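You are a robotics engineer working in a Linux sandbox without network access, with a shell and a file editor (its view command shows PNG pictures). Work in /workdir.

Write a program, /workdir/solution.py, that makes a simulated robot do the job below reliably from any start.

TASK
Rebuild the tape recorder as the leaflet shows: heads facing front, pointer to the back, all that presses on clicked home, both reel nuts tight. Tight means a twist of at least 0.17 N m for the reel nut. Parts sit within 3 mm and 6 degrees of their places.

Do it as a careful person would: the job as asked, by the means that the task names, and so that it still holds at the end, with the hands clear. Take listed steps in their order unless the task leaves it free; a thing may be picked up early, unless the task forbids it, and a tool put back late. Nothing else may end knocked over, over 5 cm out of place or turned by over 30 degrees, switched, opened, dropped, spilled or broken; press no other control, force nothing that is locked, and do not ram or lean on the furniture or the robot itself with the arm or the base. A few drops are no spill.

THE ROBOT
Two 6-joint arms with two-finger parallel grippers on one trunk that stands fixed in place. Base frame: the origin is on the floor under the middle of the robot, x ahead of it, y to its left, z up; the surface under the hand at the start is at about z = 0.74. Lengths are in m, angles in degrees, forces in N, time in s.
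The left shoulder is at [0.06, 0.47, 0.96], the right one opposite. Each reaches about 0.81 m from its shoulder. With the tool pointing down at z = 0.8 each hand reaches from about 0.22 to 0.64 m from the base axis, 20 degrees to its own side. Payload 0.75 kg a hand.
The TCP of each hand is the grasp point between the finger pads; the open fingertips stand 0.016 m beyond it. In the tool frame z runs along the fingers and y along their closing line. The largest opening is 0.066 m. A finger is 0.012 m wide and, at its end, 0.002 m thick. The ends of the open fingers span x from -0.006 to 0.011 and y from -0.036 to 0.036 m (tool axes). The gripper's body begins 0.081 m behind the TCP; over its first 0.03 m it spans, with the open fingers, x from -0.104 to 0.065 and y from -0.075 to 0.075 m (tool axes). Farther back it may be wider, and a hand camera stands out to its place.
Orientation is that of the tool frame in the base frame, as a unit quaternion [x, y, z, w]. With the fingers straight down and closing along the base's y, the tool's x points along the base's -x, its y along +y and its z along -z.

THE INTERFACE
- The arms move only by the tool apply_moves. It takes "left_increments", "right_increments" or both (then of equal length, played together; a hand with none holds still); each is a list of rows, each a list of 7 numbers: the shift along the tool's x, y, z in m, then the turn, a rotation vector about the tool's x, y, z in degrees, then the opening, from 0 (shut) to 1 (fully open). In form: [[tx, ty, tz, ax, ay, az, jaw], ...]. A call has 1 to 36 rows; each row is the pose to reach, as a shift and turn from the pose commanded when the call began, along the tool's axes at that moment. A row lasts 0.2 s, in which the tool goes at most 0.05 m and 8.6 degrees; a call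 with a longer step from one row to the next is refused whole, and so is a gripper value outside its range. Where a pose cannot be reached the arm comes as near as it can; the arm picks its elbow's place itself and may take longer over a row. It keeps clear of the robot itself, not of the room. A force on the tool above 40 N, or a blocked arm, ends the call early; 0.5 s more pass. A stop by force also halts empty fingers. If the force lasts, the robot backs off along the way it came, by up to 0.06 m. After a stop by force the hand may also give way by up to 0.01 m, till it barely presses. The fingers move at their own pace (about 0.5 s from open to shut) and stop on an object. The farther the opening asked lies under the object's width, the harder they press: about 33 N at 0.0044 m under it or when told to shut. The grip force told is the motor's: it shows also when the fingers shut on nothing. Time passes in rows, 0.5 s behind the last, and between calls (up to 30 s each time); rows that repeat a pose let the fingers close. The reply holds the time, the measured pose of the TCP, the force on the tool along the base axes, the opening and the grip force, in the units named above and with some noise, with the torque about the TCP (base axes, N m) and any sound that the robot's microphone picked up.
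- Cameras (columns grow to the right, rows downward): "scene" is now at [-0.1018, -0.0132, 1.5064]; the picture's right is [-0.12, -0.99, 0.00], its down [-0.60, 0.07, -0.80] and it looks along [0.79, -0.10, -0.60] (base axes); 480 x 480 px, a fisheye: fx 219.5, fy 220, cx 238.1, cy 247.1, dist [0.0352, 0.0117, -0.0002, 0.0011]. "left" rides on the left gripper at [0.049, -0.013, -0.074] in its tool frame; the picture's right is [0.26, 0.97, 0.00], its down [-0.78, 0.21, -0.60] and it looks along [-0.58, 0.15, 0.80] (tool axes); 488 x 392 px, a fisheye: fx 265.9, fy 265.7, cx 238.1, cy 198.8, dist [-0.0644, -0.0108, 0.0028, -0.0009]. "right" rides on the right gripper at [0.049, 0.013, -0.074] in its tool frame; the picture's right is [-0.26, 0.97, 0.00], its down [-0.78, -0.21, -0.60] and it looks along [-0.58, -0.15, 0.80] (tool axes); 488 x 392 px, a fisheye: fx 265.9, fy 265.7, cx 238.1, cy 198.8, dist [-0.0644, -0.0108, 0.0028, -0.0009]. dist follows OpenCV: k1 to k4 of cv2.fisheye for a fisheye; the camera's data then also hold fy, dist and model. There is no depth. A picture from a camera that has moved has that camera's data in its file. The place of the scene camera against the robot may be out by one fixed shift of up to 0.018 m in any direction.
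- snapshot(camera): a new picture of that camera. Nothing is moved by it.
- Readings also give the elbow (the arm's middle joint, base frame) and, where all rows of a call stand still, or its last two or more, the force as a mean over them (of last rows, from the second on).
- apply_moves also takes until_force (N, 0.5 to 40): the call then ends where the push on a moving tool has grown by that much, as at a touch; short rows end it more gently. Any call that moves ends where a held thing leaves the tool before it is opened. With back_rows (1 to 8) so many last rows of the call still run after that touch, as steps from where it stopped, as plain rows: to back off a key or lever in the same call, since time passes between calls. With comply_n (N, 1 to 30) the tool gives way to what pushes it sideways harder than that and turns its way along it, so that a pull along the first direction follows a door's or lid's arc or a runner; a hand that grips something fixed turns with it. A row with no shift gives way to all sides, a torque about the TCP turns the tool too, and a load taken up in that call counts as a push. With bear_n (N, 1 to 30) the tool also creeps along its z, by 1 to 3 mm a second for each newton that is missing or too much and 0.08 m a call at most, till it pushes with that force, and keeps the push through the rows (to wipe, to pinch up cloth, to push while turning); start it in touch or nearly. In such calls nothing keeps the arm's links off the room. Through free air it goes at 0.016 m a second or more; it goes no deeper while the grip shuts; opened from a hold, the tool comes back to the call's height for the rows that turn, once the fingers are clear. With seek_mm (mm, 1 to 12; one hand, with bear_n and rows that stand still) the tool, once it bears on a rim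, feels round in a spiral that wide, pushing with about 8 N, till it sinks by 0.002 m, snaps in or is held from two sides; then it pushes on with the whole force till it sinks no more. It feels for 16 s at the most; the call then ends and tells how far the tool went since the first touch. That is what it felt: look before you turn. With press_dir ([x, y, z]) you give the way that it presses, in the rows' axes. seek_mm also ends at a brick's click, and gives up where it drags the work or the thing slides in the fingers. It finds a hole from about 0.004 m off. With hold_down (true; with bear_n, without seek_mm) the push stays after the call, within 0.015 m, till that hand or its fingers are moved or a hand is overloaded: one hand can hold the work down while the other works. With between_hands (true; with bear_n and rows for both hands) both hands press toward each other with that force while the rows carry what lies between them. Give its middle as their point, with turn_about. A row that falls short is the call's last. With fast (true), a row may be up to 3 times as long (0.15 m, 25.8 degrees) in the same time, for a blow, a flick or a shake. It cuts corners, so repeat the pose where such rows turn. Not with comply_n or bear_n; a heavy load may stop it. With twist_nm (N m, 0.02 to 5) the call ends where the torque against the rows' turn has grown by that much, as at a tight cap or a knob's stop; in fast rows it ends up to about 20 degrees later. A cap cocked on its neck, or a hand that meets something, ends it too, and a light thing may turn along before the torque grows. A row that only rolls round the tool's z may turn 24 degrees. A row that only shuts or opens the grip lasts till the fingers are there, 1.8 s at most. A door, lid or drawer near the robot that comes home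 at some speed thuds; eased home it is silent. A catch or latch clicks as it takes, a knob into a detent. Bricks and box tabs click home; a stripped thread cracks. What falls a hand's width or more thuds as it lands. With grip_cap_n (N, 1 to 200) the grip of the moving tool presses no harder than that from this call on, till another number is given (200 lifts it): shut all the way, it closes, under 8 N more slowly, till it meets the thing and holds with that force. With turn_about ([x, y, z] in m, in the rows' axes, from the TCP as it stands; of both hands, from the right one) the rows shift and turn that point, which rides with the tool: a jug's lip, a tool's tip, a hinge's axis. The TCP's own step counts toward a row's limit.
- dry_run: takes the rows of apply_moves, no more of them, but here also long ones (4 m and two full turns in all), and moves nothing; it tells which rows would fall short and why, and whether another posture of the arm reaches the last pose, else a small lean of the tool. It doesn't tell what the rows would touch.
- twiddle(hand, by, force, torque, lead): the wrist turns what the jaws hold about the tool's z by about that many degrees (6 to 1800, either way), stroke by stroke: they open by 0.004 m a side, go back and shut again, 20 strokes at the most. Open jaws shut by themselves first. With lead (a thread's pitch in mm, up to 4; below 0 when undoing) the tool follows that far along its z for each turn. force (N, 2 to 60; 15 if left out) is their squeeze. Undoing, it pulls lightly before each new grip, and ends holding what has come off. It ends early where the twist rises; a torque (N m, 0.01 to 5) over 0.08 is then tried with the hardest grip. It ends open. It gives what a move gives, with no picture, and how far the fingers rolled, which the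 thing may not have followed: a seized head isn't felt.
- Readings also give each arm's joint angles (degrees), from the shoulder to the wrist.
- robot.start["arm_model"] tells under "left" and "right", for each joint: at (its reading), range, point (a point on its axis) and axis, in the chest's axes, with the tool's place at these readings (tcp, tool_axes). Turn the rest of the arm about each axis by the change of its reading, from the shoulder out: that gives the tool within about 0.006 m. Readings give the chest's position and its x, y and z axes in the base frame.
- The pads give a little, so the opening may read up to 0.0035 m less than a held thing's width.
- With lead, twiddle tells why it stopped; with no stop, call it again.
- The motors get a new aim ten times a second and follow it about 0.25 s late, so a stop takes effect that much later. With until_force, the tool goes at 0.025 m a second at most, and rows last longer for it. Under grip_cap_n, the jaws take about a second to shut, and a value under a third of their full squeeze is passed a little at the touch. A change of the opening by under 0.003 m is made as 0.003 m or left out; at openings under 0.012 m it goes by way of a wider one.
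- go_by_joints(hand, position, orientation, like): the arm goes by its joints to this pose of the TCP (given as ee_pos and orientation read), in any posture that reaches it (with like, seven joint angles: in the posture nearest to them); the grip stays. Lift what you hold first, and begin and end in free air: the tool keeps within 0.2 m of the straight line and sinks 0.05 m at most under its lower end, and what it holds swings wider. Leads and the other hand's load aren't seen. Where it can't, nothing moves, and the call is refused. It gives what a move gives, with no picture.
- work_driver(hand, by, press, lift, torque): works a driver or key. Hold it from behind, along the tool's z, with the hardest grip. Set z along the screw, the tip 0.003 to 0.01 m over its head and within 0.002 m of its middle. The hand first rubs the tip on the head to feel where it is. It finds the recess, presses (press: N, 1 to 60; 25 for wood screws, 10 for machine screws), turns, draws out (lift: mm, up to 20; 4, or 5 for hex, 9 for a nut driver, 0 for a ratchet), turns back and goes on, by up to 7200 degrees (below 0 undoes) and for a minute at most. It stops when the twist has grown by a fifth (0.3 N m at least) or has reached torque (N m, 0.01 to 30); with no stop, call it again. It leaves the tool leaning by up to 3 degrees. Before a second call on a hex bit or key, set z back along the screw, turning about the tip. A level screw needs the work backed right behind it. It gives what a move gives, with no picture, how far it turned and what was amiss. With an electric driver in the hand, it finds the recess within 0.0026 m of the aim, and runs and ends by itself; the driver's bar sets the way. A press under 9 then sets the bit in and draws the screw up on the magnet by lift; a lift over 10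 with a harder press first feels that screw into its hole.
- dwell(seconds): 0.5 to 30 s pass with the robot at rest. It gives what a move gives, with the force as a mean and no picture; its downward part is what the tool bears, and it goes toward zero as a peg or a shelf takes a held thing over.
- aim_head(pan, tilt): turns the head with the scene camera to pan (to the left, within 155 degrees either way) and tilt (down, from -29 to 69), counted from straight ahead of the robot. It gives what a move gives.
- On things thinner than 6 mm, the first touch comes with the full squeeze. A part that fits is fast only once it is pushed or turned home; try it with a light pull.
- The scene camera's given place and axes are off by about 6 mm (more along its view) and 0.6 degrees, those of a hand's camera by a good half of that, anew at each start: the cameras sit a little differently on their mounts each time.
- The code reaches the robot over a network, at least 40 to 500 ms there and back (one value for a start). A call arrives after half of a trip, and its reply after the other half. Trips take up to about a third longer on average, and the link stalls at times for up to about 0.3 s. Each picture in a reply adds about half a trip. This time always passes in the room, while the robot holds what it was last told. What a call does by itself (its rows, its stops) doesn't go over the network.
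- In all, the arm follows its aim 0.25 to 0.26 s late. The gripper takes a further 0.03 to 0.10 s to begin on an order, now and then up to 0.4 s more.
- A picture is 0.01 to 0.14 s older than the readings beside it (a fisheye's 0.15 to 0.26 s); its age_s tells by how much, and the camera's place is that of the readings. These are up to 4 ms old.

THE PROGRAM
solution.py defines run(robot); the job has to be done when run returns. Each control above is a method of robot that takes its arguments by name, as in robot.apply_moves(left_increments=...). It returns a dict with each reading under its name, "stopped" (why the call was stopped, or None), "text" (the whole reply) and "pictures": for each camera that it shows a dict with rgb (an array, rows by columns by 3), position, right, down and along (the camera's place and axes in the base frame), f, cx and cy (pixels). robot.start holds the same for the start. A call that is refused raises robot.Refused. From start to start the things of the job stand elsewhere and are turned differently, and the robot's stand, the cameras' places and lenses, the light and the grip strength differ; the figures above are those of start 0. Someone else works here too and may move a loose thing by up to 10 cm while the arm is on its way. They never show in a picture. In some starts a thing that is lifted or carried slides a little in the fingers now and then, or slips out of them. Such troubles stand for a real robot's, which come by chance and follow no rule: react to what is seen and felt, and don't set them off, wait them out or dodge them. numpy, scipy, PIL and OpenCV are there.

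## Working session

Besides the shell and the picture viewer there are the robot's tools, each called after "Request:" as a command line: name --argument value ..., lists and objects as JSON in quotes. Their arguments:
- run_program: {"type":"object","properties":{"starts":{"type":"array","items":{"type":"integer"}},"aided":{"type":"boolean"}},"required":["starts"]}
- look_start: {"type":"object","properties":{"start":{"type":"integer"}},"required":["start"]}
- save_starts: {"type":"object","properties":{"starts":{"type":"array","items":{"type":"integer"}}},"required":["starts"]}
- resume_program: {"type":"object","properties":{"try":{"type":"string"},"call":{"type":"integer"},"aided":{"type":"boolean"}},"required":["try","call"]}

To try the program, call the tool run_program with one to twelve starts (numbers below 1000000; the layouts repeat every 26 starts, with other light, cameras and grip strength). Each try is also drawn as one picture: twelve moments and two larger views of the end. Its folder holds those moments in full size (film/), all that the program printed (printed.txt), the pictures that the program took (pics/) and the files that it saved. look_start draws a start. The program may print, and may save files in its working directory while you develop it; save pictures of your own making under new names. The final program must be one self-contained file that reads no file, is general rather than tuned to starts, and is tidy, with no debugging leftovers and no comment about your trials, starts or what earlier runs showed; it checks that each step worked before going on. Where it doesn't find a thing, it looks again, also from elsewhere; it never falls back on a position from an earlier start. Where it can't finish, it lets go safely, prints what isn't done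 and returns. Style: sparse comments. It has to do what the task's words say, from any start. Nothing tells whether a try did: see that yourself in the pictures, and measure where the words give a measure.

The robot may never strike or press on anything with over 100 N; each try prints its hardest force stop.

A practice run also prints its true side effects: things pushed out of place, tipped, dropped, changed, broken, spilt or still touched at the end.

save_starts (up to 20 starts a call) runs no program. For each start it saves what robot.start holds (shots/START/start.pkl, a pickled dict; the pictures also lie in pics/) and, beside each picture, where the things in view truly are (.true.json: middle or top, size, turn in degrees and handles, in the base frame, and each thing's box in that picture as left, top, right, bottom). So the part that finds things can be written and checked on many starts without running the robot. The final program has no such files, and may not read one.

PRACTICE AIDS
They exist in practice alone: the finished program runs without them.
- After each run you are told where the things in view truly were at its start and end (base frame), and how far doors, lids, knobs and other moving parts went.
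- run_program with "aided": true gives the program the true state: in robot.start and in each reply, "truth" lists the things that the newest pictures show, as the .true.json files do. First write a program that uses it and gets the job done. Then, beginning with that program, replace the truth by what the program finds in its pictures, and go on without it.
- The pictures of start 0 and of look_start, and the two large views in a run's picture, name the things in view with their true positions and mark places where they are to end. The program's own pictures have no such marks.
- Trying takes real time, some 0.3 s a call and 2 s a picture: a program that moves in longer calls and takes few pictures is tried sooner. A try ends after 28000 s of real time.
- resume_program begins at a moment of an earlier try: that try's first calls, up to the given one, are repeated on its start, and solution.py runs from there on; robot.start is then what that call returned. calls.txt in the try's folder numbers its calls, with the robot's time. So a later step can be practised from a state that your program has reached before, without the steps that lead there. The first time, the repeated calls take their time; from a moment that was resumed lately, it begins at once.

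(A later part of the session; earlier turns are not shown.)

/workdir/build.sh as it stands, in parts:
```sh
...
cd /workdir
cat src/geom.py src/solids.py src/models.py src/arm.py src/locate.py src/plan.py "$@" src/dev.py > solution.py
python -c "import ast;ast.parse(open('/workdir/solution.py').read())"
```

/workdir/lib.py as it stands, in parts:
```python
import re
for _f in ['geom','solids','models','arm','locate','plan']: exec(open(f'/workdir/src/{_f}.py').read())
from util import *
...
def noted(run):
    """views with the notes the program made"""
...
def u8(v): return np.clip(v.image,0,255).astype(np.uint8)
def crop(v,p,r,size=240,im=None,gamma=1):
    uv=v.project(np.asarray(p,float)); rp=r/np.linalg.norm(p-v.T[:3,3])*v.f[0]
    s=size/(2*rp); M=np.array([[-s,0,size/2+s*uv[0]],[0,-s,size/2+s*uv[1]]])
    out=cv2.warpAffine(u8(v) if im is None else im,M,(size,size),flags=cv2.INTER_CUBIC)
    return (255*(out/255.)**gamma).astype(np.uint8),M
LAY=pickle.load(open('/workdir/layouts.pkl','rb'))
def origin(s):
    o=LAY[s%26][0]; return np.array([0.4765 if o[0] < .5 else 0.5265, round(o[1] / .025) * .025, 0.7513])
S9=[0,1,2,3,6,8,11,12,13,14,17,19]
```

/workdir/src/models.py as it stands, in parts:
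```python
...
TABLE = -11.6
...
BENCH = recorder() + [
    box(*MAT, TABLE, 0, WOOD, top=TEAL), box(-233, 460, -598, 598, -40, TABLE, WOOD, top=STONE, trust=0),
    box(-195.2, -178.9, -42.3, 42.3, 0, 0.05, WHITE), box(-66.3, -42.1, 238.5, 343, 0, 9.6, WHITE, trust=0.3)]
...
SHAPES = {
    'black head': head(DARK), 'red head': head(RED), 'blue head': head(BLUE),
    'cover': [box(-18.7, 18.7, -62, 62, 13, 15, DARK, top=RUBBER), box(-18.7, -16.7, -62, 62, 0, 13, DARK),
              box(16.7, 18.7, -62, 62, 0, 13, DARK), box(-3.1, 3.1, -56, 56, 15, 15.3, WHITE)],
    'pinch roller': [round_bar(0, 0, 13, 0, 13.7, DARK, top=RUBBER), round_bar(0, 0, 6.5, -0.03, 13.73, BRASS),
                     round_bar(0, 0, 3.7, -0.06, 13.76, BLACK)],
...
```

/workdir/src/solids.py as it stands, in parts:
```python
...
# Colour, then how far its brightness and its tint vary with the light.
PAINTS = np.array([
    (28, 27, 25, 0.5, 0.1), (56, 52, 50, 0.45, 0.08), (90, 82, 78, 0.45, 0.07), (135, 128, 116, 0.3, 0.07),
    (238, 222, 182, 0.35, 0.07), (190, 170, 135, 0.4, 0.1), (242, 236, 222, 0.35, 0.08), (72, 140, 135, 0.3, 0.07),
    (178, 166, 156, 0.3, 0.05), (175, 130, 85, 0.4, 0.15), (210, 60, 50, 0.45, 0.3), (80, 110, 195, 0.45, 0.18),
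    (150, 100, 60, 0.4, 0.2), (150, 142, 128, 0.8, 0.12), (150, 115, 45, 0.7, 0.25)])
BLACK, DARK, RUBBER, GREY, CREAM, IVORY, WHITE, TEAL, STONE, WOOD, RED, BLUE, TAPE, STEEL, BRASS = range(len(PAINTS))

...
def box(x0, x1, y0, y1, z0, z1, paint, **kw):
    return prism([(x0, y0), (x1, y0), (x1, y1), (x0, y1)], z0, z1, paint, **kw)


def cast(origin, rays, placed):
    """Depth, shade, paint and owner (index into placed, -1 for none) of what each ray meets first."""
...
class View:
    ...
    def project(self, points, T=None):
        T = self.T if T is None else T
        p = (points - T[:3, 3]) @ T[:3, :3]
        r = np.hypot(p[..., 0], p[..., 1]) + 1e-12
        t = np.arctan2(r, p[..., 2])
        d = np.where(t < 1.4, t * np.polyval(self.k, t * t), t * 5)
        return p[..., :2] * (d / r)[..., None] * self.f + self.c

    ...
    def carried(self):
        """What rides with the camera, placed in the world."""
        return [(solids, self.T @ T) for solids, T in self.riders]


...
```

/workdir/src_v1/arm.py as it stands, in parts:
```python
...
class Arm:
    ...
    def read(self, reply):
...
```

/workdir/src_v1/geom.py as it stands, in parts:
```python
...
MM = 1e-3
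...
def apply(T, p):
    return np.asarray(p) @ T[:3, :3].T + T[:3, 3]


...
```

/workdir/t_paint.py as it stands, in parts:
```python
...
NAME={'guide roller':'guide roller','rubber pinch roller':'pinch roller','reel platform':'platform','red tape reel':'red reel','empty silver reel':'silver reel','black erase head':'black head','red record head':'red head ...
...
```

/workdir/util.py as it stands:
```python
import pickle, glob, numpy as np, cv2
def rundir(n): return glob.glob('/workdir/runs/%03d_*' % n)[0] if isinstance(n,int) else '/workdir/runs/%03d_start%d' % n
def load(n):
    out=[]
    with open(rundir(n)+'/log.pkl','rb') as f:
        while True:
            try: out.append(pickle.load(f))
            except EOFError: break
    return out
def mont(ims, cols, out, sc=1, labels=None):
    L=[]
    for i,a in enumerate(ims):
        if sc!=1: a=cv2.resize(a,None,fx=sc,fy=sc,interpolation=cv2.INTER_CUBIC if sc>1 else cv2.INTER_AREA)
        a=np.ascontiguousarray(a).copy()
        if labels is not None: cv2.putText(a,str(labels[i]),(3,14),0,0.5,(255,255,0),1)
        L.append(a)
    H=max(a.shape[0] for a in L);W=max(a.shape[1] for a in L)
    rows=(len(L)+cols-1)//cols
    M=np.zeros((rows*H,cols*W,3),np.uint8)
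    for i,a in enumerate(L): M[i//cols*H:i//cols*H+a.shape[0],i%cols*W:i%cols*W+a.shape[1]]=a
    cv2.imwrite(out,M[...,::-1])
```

View /workdir/start0/pics/000_scene.png

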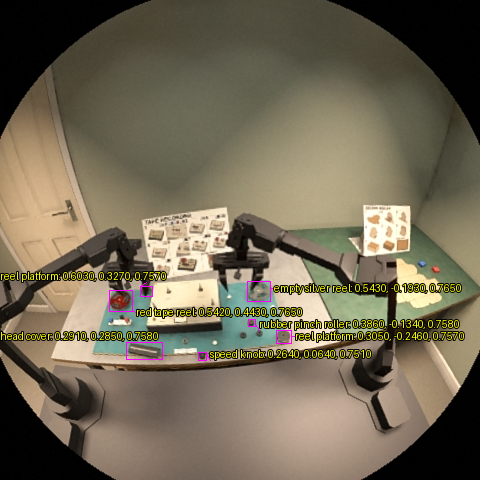

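```bash
cd /workdir && cat > t1.py <<'E'
from lib import *
V=noted((9,3))
print([(v.label,v.name) for v in V])
mont([u8(v)[::-1,::-1] for v in V[:16]],4,'v/a.png',0.8)
print(LAY[3][1][0]); 
for t in LAY[3][1]: print(t['name'],(np.array(t['centre'])-origin(3))/MM,t['size'],t['yaw'],t['tilt'])
E
python t1.py
```

```text
[('survey', 'left'), ('survey', 'left'), ('survey', 'left'), ('survey', 'left'), ('survey', 'left'), ('survey', 'left'), ('survey', 'left'), ('survey', 'left'), ('survey', 'left'), ('survey', 'right'), ('survey', 'right'), ('survey', 'right'), ('survey', 'right'), ('survey', 'right'), ('survey', 'right'), ('survey', 'right'), ('roller cap', 'right'), ('roller cap', 'right'), ('roller cap', 'right'), ('roller cap', 'right'), ('roller cap', 'right'), ('reel platform', 'right'), ('reel platform', 'right'), ('reel platform', 'right'), ('reel nut', 'right'), ('reel nut', 'right'), ('guide roller', 'right'), ('guide roller', 'right'), ('roller cap', 'right'), ('roller cap', 'right'), ('speed knob', 'left'), ('speed knob', 'left'), ('speed knob', 'left')]
{'name': 'guide roller', 'centre': [0.414, -0.205, 0.758], 'size': [0.019, 0.019, 0.014], 'yaw': -157.0, 'tilt': 0, 'foot_top_z': [0.751, 0.765], 'box': [52, 90, 68, 106]}
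guide roller [-112.5 -180.     6.7] [0.019, 0.019, 0.014] -157.0 0
guide roller [-144.5  -45.     6.7] [0.019, 0.019, 0.014] 125.0 0
rubber pinch roller [  -0.5 -223.     6.7] [0.025, 0.025, 0.014] -112.0 0
reel platform [ 75.5 204.    5.7] [0.054, 0.053, 0.012] -90.0 0
reel platform [ 157.5 -205.     1.7] [0.054, 0.053, 0.012] 179.0 15
red tape reel [ 65.5 318.   13.7] [0.101, 0.101, 0.011] -110.0 0
empty silver reel [  66.5 -318.    13.7] [0.101, 0.101, 0.011] -70.0 0
black erase head [-54.5 290.   14.7] [0.016, 0.019, 0.027] -90.0 0
red record head [-54.5 252.   14.7] [0.016, 0.019, 0.027] -90.0 0
blue play head [-54.5 328.   14.7] [0.016, 0.019, 0.027] -90.0 0
head cover [-156.5  176.     6.7] [0.124, 0.038, 0.015] 97.0 0
roller cap [-163.5   12.     4.7] [0.015, 0.015, 0.011] 12.0 0
roller cap [-224.5 -345.    -6.3] [0.015, 0.015, 0.011] -134.0 180
roller cap [-168.5 -376.     4.7] [0.015, 0.015, 0.011] 123.0 0
speed knob [-222.5  146.    -2.3] [0.022, 0.022, 0.018] 177.0 0
reel nut [-156.5 -202.     6.7] [0.023, 0.023, 0.014] 127.0 0
```

View /workdir/v/a.png

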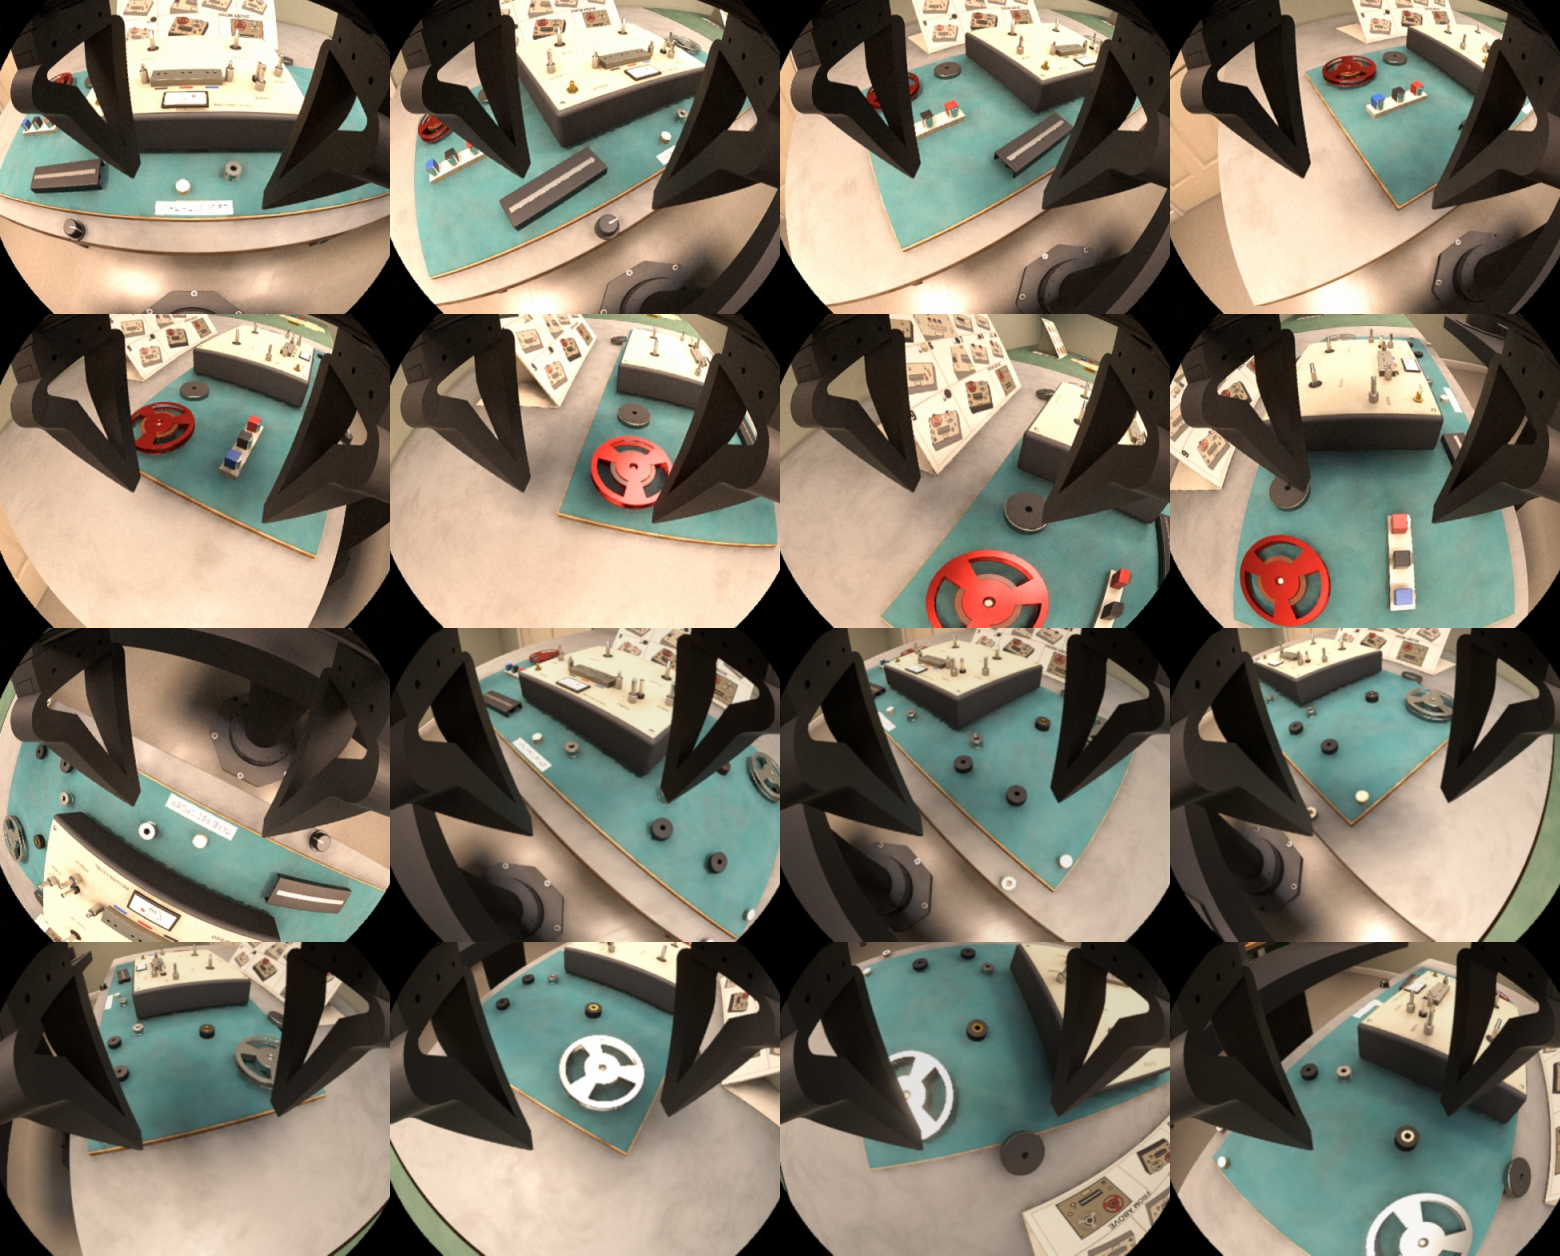

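```bash
cd /workdir && cat > t1.py <<'E'
from t_paint import *
for s in range(20):
    print(s,(origin(s)[:2]/MM).round(), '; '.join('%s %s t%d y%d'%(NAME[t['name']],((np.array(t['centre'])-origin(s))/MM).round().astype(int),t['tilt'],t['yaw']) for t in LAY[s][1] if t['name'] in NAME and (t['tilt']>2 or t['centre'][2]<.752)))
ims=[];lab=[]
for s in S9:
    for v in noted((9,s)):
        t=v.info.get('thing')
        if t and t['tilt']>5:
            ims.append(crop(v,np.array(t['centre'])-origin(s),.034 if 'platform' in t['name'] else .024,128,gamma=.75)[0]); lab.append('%d %s'%(s,NAME[t['name']][:7]))
mont(ims,12,'v/a.png',1,lab)
E
python t1.py
```

```text
0 [476. 125.] black head [-29 292   8] t90 y32; knob [-212  -61    0] t90 y87
1 [476. -25.] pinch roller [-208 -169    2] t36 y154; blue head [-79 332   8] t90 y25; knob [-223  119    0] t90 y50
2 [526.  25.] pinch roller [-207 -212    3] t40 y98; platform [ 180 -173   -5] t0 y137; cap [-208   -3   -4] t86 y81; cap [-223 -147   -6] t0 y77; knob [-216  243    0] t86 y-99
3 [526. -25.] platform [ 158 -205    2] t15 y179; cap [-224 -345   -6] t180 y-134; knob [-222  146   -2] t0 y177
4 [526. -25.] pinch roller [-207 -359    3] t44 y-84; cap [-219  -65   -6] t0 y-47; knob [-220  277    0] t90 y85
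5 [526. -75.] guide roller [-219   16   -4] t0 y20; pinch roller [-211 -100    1] t29 y113
6 [526.  25.] guide roller [-224 -152   -4] t0 y-164; pinch roller [-130 -399    2] t37 y125; platform [-205 -248    4] t21 y93; knob [-47 411   0] t90 y1
7 [526.  25.] knob [-215   -1    0] t90 y-81
8 [476. 125.] guide roller [-214  -17   -4] t0 y116; pinch roller [-209 -223    2] t32 y-40; knob [-211  267    3] t34 y-16
9 [526.  75.] platform [-203  105    5] t23 y-114; cap [-220  -56   -6] t0 y-125
10 [526.  25.] guide roller [ -12 -412   -4] t0 y-109; cap [-225  -46   -6] t0 y44; knob [-68 413   0] t90 y-170
11 [526.  75.] pinch roller [ 168 -215   -4] t0 y-43; black head [-80 290   8] t90 y-131; red head [-72 231   8] t90 y-133; blue head [-74 356   8] t90 y30
12 [526. -75.] pinch roller [-208 -203    2] t37 y-116; platform [-56 416   1] t12 y-57; blue head [-70 351   8] t90 y-78; cap [-221 -147   -6] t180 y9; knob [165 324  -2] t0 y-78
13 [526.  75.] guide roller [-217  -70   -1] t90 y-89; pinch roller [ 167 -204   -4] t0 y170; red head [-81 251   8] t90 y-68; cap [-208 -124   -6] t0 y27
14 [526.  25.] pinch roller [ 167 -285   -4] t0 y15; platform [-205 -346    4] t22 y-13; blue head [-38 350   8] t90 y-140; knob [167 312  -2] t0 y100
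15 [476. -25.] guide roller [ 161 -259   -4] t0 y36
16 [476.  75.] pinch roller [ 169 -255   -4] t0 y-154; platform [174 216  -5] t0 y-91; cap [-208 -212   -6] t0 y-158
17 [476.  75.] guide roller [-208 -279   -1] t90 y90; black head [-42 290  15] t8 y-96; cap [ 172 -233   -6] t0 y80
18 [476.  75.] pinch roller [ 171 -293   -4] t0 y164
19 [476. -25.] platform [-169 -425   -5] t0 y-176; cap [  17 -455   -6] t0 y160; cap [ 169 -308   -6] t0 y87
```

View /workdir/v/a.png

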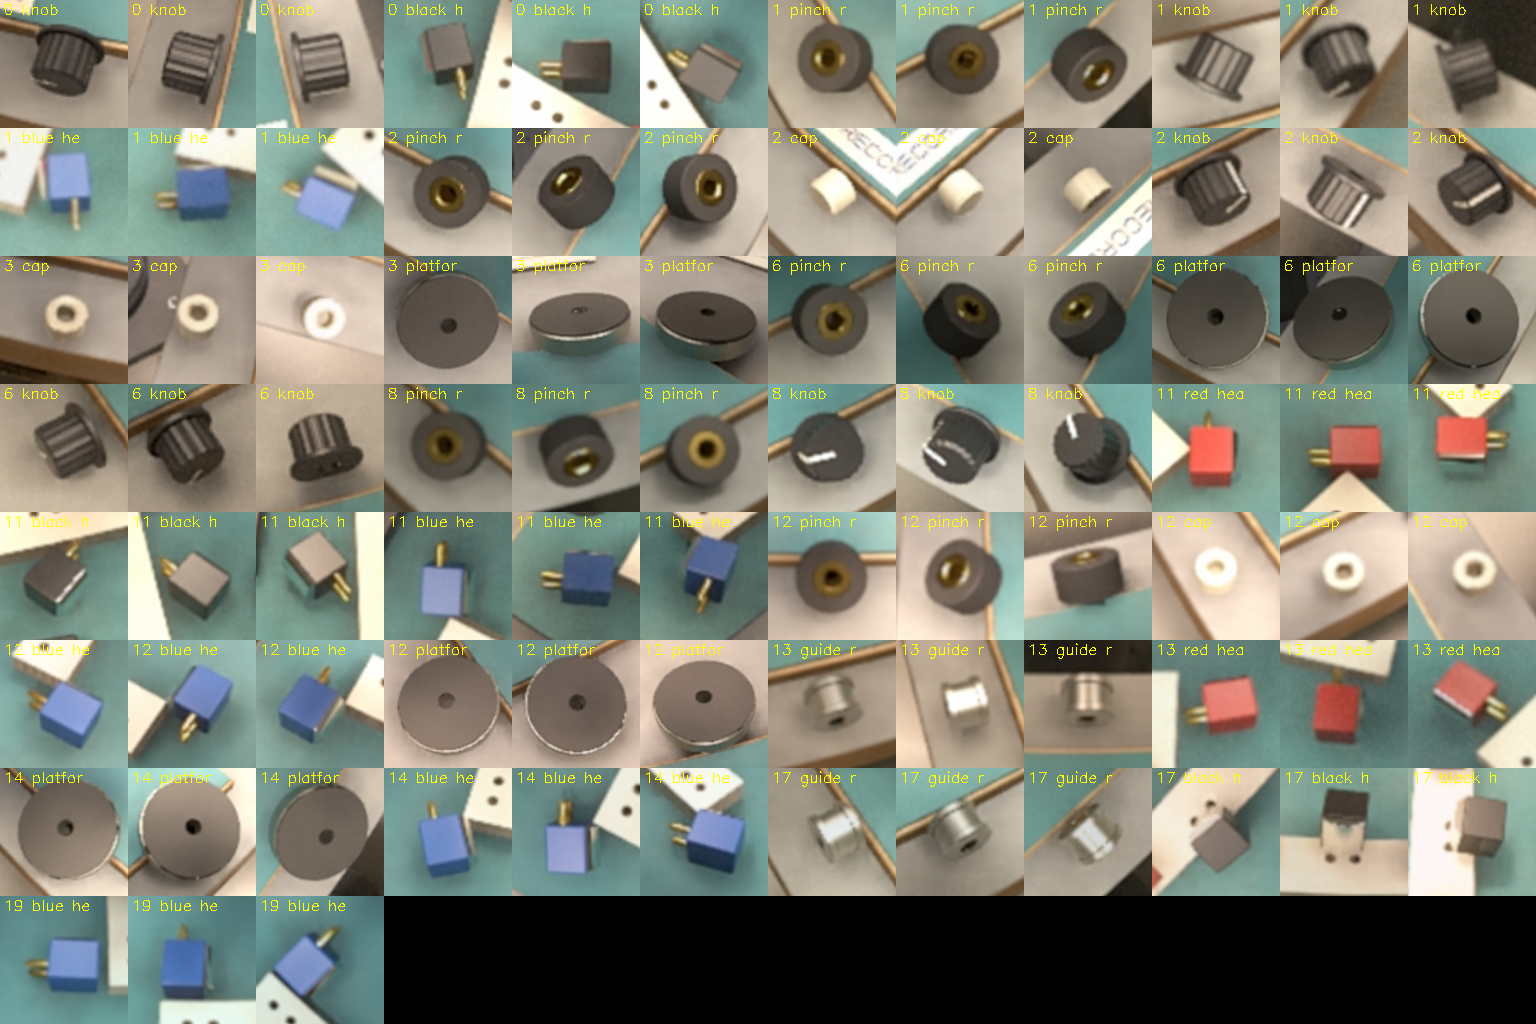

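```bash
cd /workdir && python - <<'E'
import numpy as np,re
def tones(rgb):
    r,g,b=np.log(np.array(rgb,float)+10); return np.array([(r+g+b)/3,r-g,b-(r+g)/2])
def back(t):
    l,a,b=t; rg=l-b/3; return (np.exp([rg+a/2,rg-a/2,rg+b])-10).round().astype(int)
for n,c in dict(wall=(31,41,38),side=(13,26,23),RUB=(63,78,72),blk=(65,79,73),GREY=(95,114,95),CREAM=(172,222,196),IV=(78,96,74),WH=(158,207,193),ST=(139,171,156),WOOD=(90,90,60),RED=(131,86,74),reel=(110,37,28),BLUE=(82,128,183),TAPE=(95,76,54),STEEL=(89,120,115),sil=(150,195,182),rim=(40,66,58),BRASS=(115,120,65),TEAL=(72,140,135)).items():
    print(n,back(tones(c)+[.08,.28,-.18]))
s=open('src/solids.py').read()
a=s.index('PAINTS = np.array(['); b=s.index('BLACK, DARK')
s=s[:a]+'''PAINTS = np.array([
    (26, 23, 19, 0.45, 0.09), (50, 43, 36, 0.45, 0.08), (88, 79, 69, 0.35, 0.06), (130, 115, 92, 0.3, 0.07),
    (230, 222, 190, 0.25, 0.07), (170, 155, 120, 0.4, 0.08), (215, 207, 187, 0.3, 0.07), (100, 141, 131, 0.25, 0.06),
    (187, 171, 151, 0.25, 0.04), (135, 100, 62, 0.4, 0.15), (175, 60, 45, 0.45, 0.3), (100, 118, 170, 0.42, 0.15),
    (128, 77, 52, 0.4, 0.2), (125, 122, 108, 0.65, 0.12), (140, 110, 55, 0.6, 0.22)])
'''+s[b:]
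open('src/solids.py','w').write(s)
E
cat > src/detect.py <<'E'


# ---------------------------------------------------------------- finding the parts

def tones(rgb):
    r, g, b = np.moveaxis(np.log(rgb + 10), -1, 0)
    return np.stack([(r + g + b) / 3, r - g, b - (r + g) / 2], -1).astype(np.float32)


TONES, SPREADS = tones(PAINTS[:, :3]), PAINTS[:, [3, 4, 4]].astype(np.float32)
GROUND = (TEAL, STONE, CREAM, WHITE)
STRANGE = 0.5


def surprise(miss, spread):
    return np.minimum(0.5 * ((miss / spread) ** 2).sum(-1) + np.log(spread).sum(-1), STRANGE)


def smooth_ground(tone, inside):
    """The tone of a plain surface without what lies on it."""
    small, inside = tone[::3, ::3], inside[::3, ::3]
    guess = start = np.median(small[inside], 0) + 0 * small
    for width, spread in ((16, (0.3, 0.07, 0.07)), (8, (0.22, 0.06, 0.05)), (4, (0.15, 0.05, 0.04)), (3, (0.1, 0.04, 0.03))):
        w = (inside * np.exp(-0.5 * (((small - guess) / spread) ** 2).sum(-1) ** 2 / 4)).astype(np.float32)
        total = cv2.GaussianBlur(w, (0, 0), width)[..., None]
        guess = (cv2.GaussianBlur(small * w[..., None], (0, 0), width) + 0.02 * guess) / (total + 0.02)
    return cv2.resize(guess.astype(np.float32), None, fx=3, fy=3)[:tone.shape[0], :tone.shape[1]]


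class Sight:
    """A located view, compared pixel by pixel with the bare bench."""

    def __init__(self, view, others):
        self.view, self.eye = view, view.T[:3, 3]
        h, w = view.image.shape[:2]
        uv = np.stack(np.meshgrid(np.arange(w), np.arange(h)), -1)
        self.rays = view.rays(uv).astype(np.float32)
        self.others = [(BENCH, np.eye(4))] + others + view.carried()
        depth, _, paint, owner = (a.reshape(h, w) for a in cast(self.eye, self.rays.reshape(-1, 3), self.others))
        near = np.ones((5, 5), np.uint8)
        self.depth = np.where(owner > 0, cv2.erode(depth.astype(np.float32), near), depth).astype(np.float32)
        self.known = cv2.erode(((owner == 0) & view.inside(uv, 4)).astype(np.uint8), near) > 0
        self.tone = tones(view.image)
        plain = self.known & np.isin(paint, GROUND[:3])
        self.tone -= np.median((self.tone - TONES[paint])[plain], 0) if plain.any() else 0
        mean, spread = TONES[paint], SPREADS[paint]
        for p in GROUND:
            inside = self.known & (paint == p)
            if inside[::3, ::3].sum() > 30:
                mean[inside], spread[inside] = smooth_ground(self.tone, inside)[inside], (0.09, 0.035, 0.03)
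        spread = cv2.dilate(spread, near[:3, :3])
        miss = np.minimum(self.tone - cv2.erode(mean, near), 0) + np.maximum(self.tone - cv2.dilate(mean, near), 0)
        miss[..., 0] *= np.where(miss[..., 0] < 0, np.maximum(0.5, spread[..., 0] / 0.4), 1).clip(0, 1)
        self.bare = surprise(miss, spread)
        self.odd = self.known & np.isin(paint, GROUND) & (self.bare > -2.5)

    def window(self, p, radius):
        """The rows and columns round a point."""
        u, v = self.view.project(p)
        r = 1.15 * radius / np.linalg.norm(p - self.eye) * self.view.f[0] + 1
        return np.s_[max(0, int(v - r)):max(0, int(v + r + 2)), max(0, int(u - r)):max(0, int(u + r + 2))]

    def paints(self, kind, T, window):
        """The paint that a part would show at each pixel, -1 where none."""
        rays = self.rays[window]
        depth, _, paint, _ = (a.reshape(rays.shape[:2]) for a in cast(self.eye, rays.reshape(-1, 3), [(SHAPES[kind], T)]))
        return np.where(depth < self.depth[window] + 0.002, paint, -1)

    def gain(self, paint, window):
        """How much better than the bare bench these paints explain each pixel."""
        g = self.bare[window] - surprise(self.tone[window] - TONES[paint], SPREADS[paint])
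        return np.where(self.known[window] & (paint >= 0), np.maximum(g, -5), 0)

    def worth(self, kind, T):
        """The evidence for a part, per square millimetre of it."""
        middle = apply(T, MIDDLES[kind])
        window = self.window(middle, RADII[kind])
        return self.gain(self.paints(kind, T, window), window).sum() * self.pixel(middle) ** 2

    def pixel(self, p):
        return np.linalg.norm(p - self.eye) / self.view.f[0] / MM

    def shows(self, p, radius=0.008):
        """The share of the surroundings of a point that is in plain sight."""
        if not self.view.inside(self.view.project(p), 6):
            return 0.0
        window = self.window(p, radius)
        return float((self.known[window] & (self.depth[window] > np.linalg.norm(p - self.eye) - 0.02)).mean())

    def seeds(self, parts):
        """The middles and areas (mm2) of the patches that neither the bench nor these parts explain."""
        odd = self.odd.astype(np.uint8)
        for kind, T in parts:
            if self.view.inside(self.view.project(apply(T, MIDDLES[kind])), -40):
                window = self.window(apply(T, MIDDLES[kind]), RADII[kind] + 0.004)
                if odd[window].size:
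                    odd[window] &= 1 - cv2.dilate((self.paints(kind, T, window) >= 0).astype(np.uint8), np.ones((7, 7)))
        odd = cv2.morphologyEx(cv2.morphologyEx(odd, cv2.MORPH_CLOSE, np.ones((3, 3))), cv2.MORPH_OPEN, np.ones((3, 3)))
        _, labels, stats, middles = cv2.connectedComponentsWithStats(odd)
        found = []
        for k in np.flatnonzero(stats[1:, 4] > 15) + 1:
            ray = self.view.rays(middles[k])
            level = self.eye[2] + np.median((self.depth * self.rays[..., 2])[labels == k])
            p = self.eye + ray * (level + 0.006 - self.eye[2]) / ray[2]
            found.append((p, stats[k, 4] * self.pixel(p) ** 2))
        return found
E
cat >> src/models.py <<'E'
POINTS = {kind: np.vstack([s.points for s in solids]) for kind, solids in SHAPES.items()}
MIDDLES = {kind: solids[0].middle * [1, 1, 0] + Z * POINTS[kind][:, 2].max() / 2 for kind, solids in SHAPES.items()}
MIDDLES['red reel'] = MIDDLES['silver reel']
RADII = {kind: np.linalg.norm(POINTS[kind] - MIDDLES[kind], axis=1).max() for kind in SHAPES}
E
sed -i "s/'locate','plan'\]/'locate','plan','detect']/" lib.py
cat > t1.py <<'E'
from lib import *
import sys
V=noted((9,int(sys.argv[1]))); ims=[]
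LB=[(  [box(215, 400, -230, 230, TABLE, 320, WHITE, trust=0)],np.eye(4))]
for v in V[:16:2]+V[16::5][:4]:
    t=time.time(); S=Sight(v,LB); sd=S.seeds([]); print('%.2f'%(time.time()-t),len(sd))
    im=u8(v).copy(); im[S.odd]=im[S.odd]*.5+[127,0,127]; im[~S.known]//=3
    for p,a in sd:
        if a>40: cv2.circle(im,tuple(v.project(p).astype(int)),3,(255,255,0),-1)
    ims.append(im[::-1,::-1])
mont(ims,4,'v/a.png',.9)
E
python t1.py 3
```

```text
wall [44 41 36]
side [20 26 22]
RUB [87 78 69]
blk [89 79 70]
GREY [129 114  91]
CREAM [231 222 188]
IV [106  96  71]
WH [212 207 185]
ST [187 171 149]
WOOD [122  90  57]
RED [177  86  71]
reel [149  37  27]
BLUE [112 128 175]
TAPE [129  76  51]
STEEL [121 120 110]
sil [202 195 174]
rim [56 66 55]
BRASS [155 120  62]
TEAL [ 98 140 129]
0.22 11
0.17 6
0.16 5
0.19 6
0.18 17
0.17 12
0.17 9
0.19 12
0.15 10
0.20 8
0.19 10
0.16 6
```

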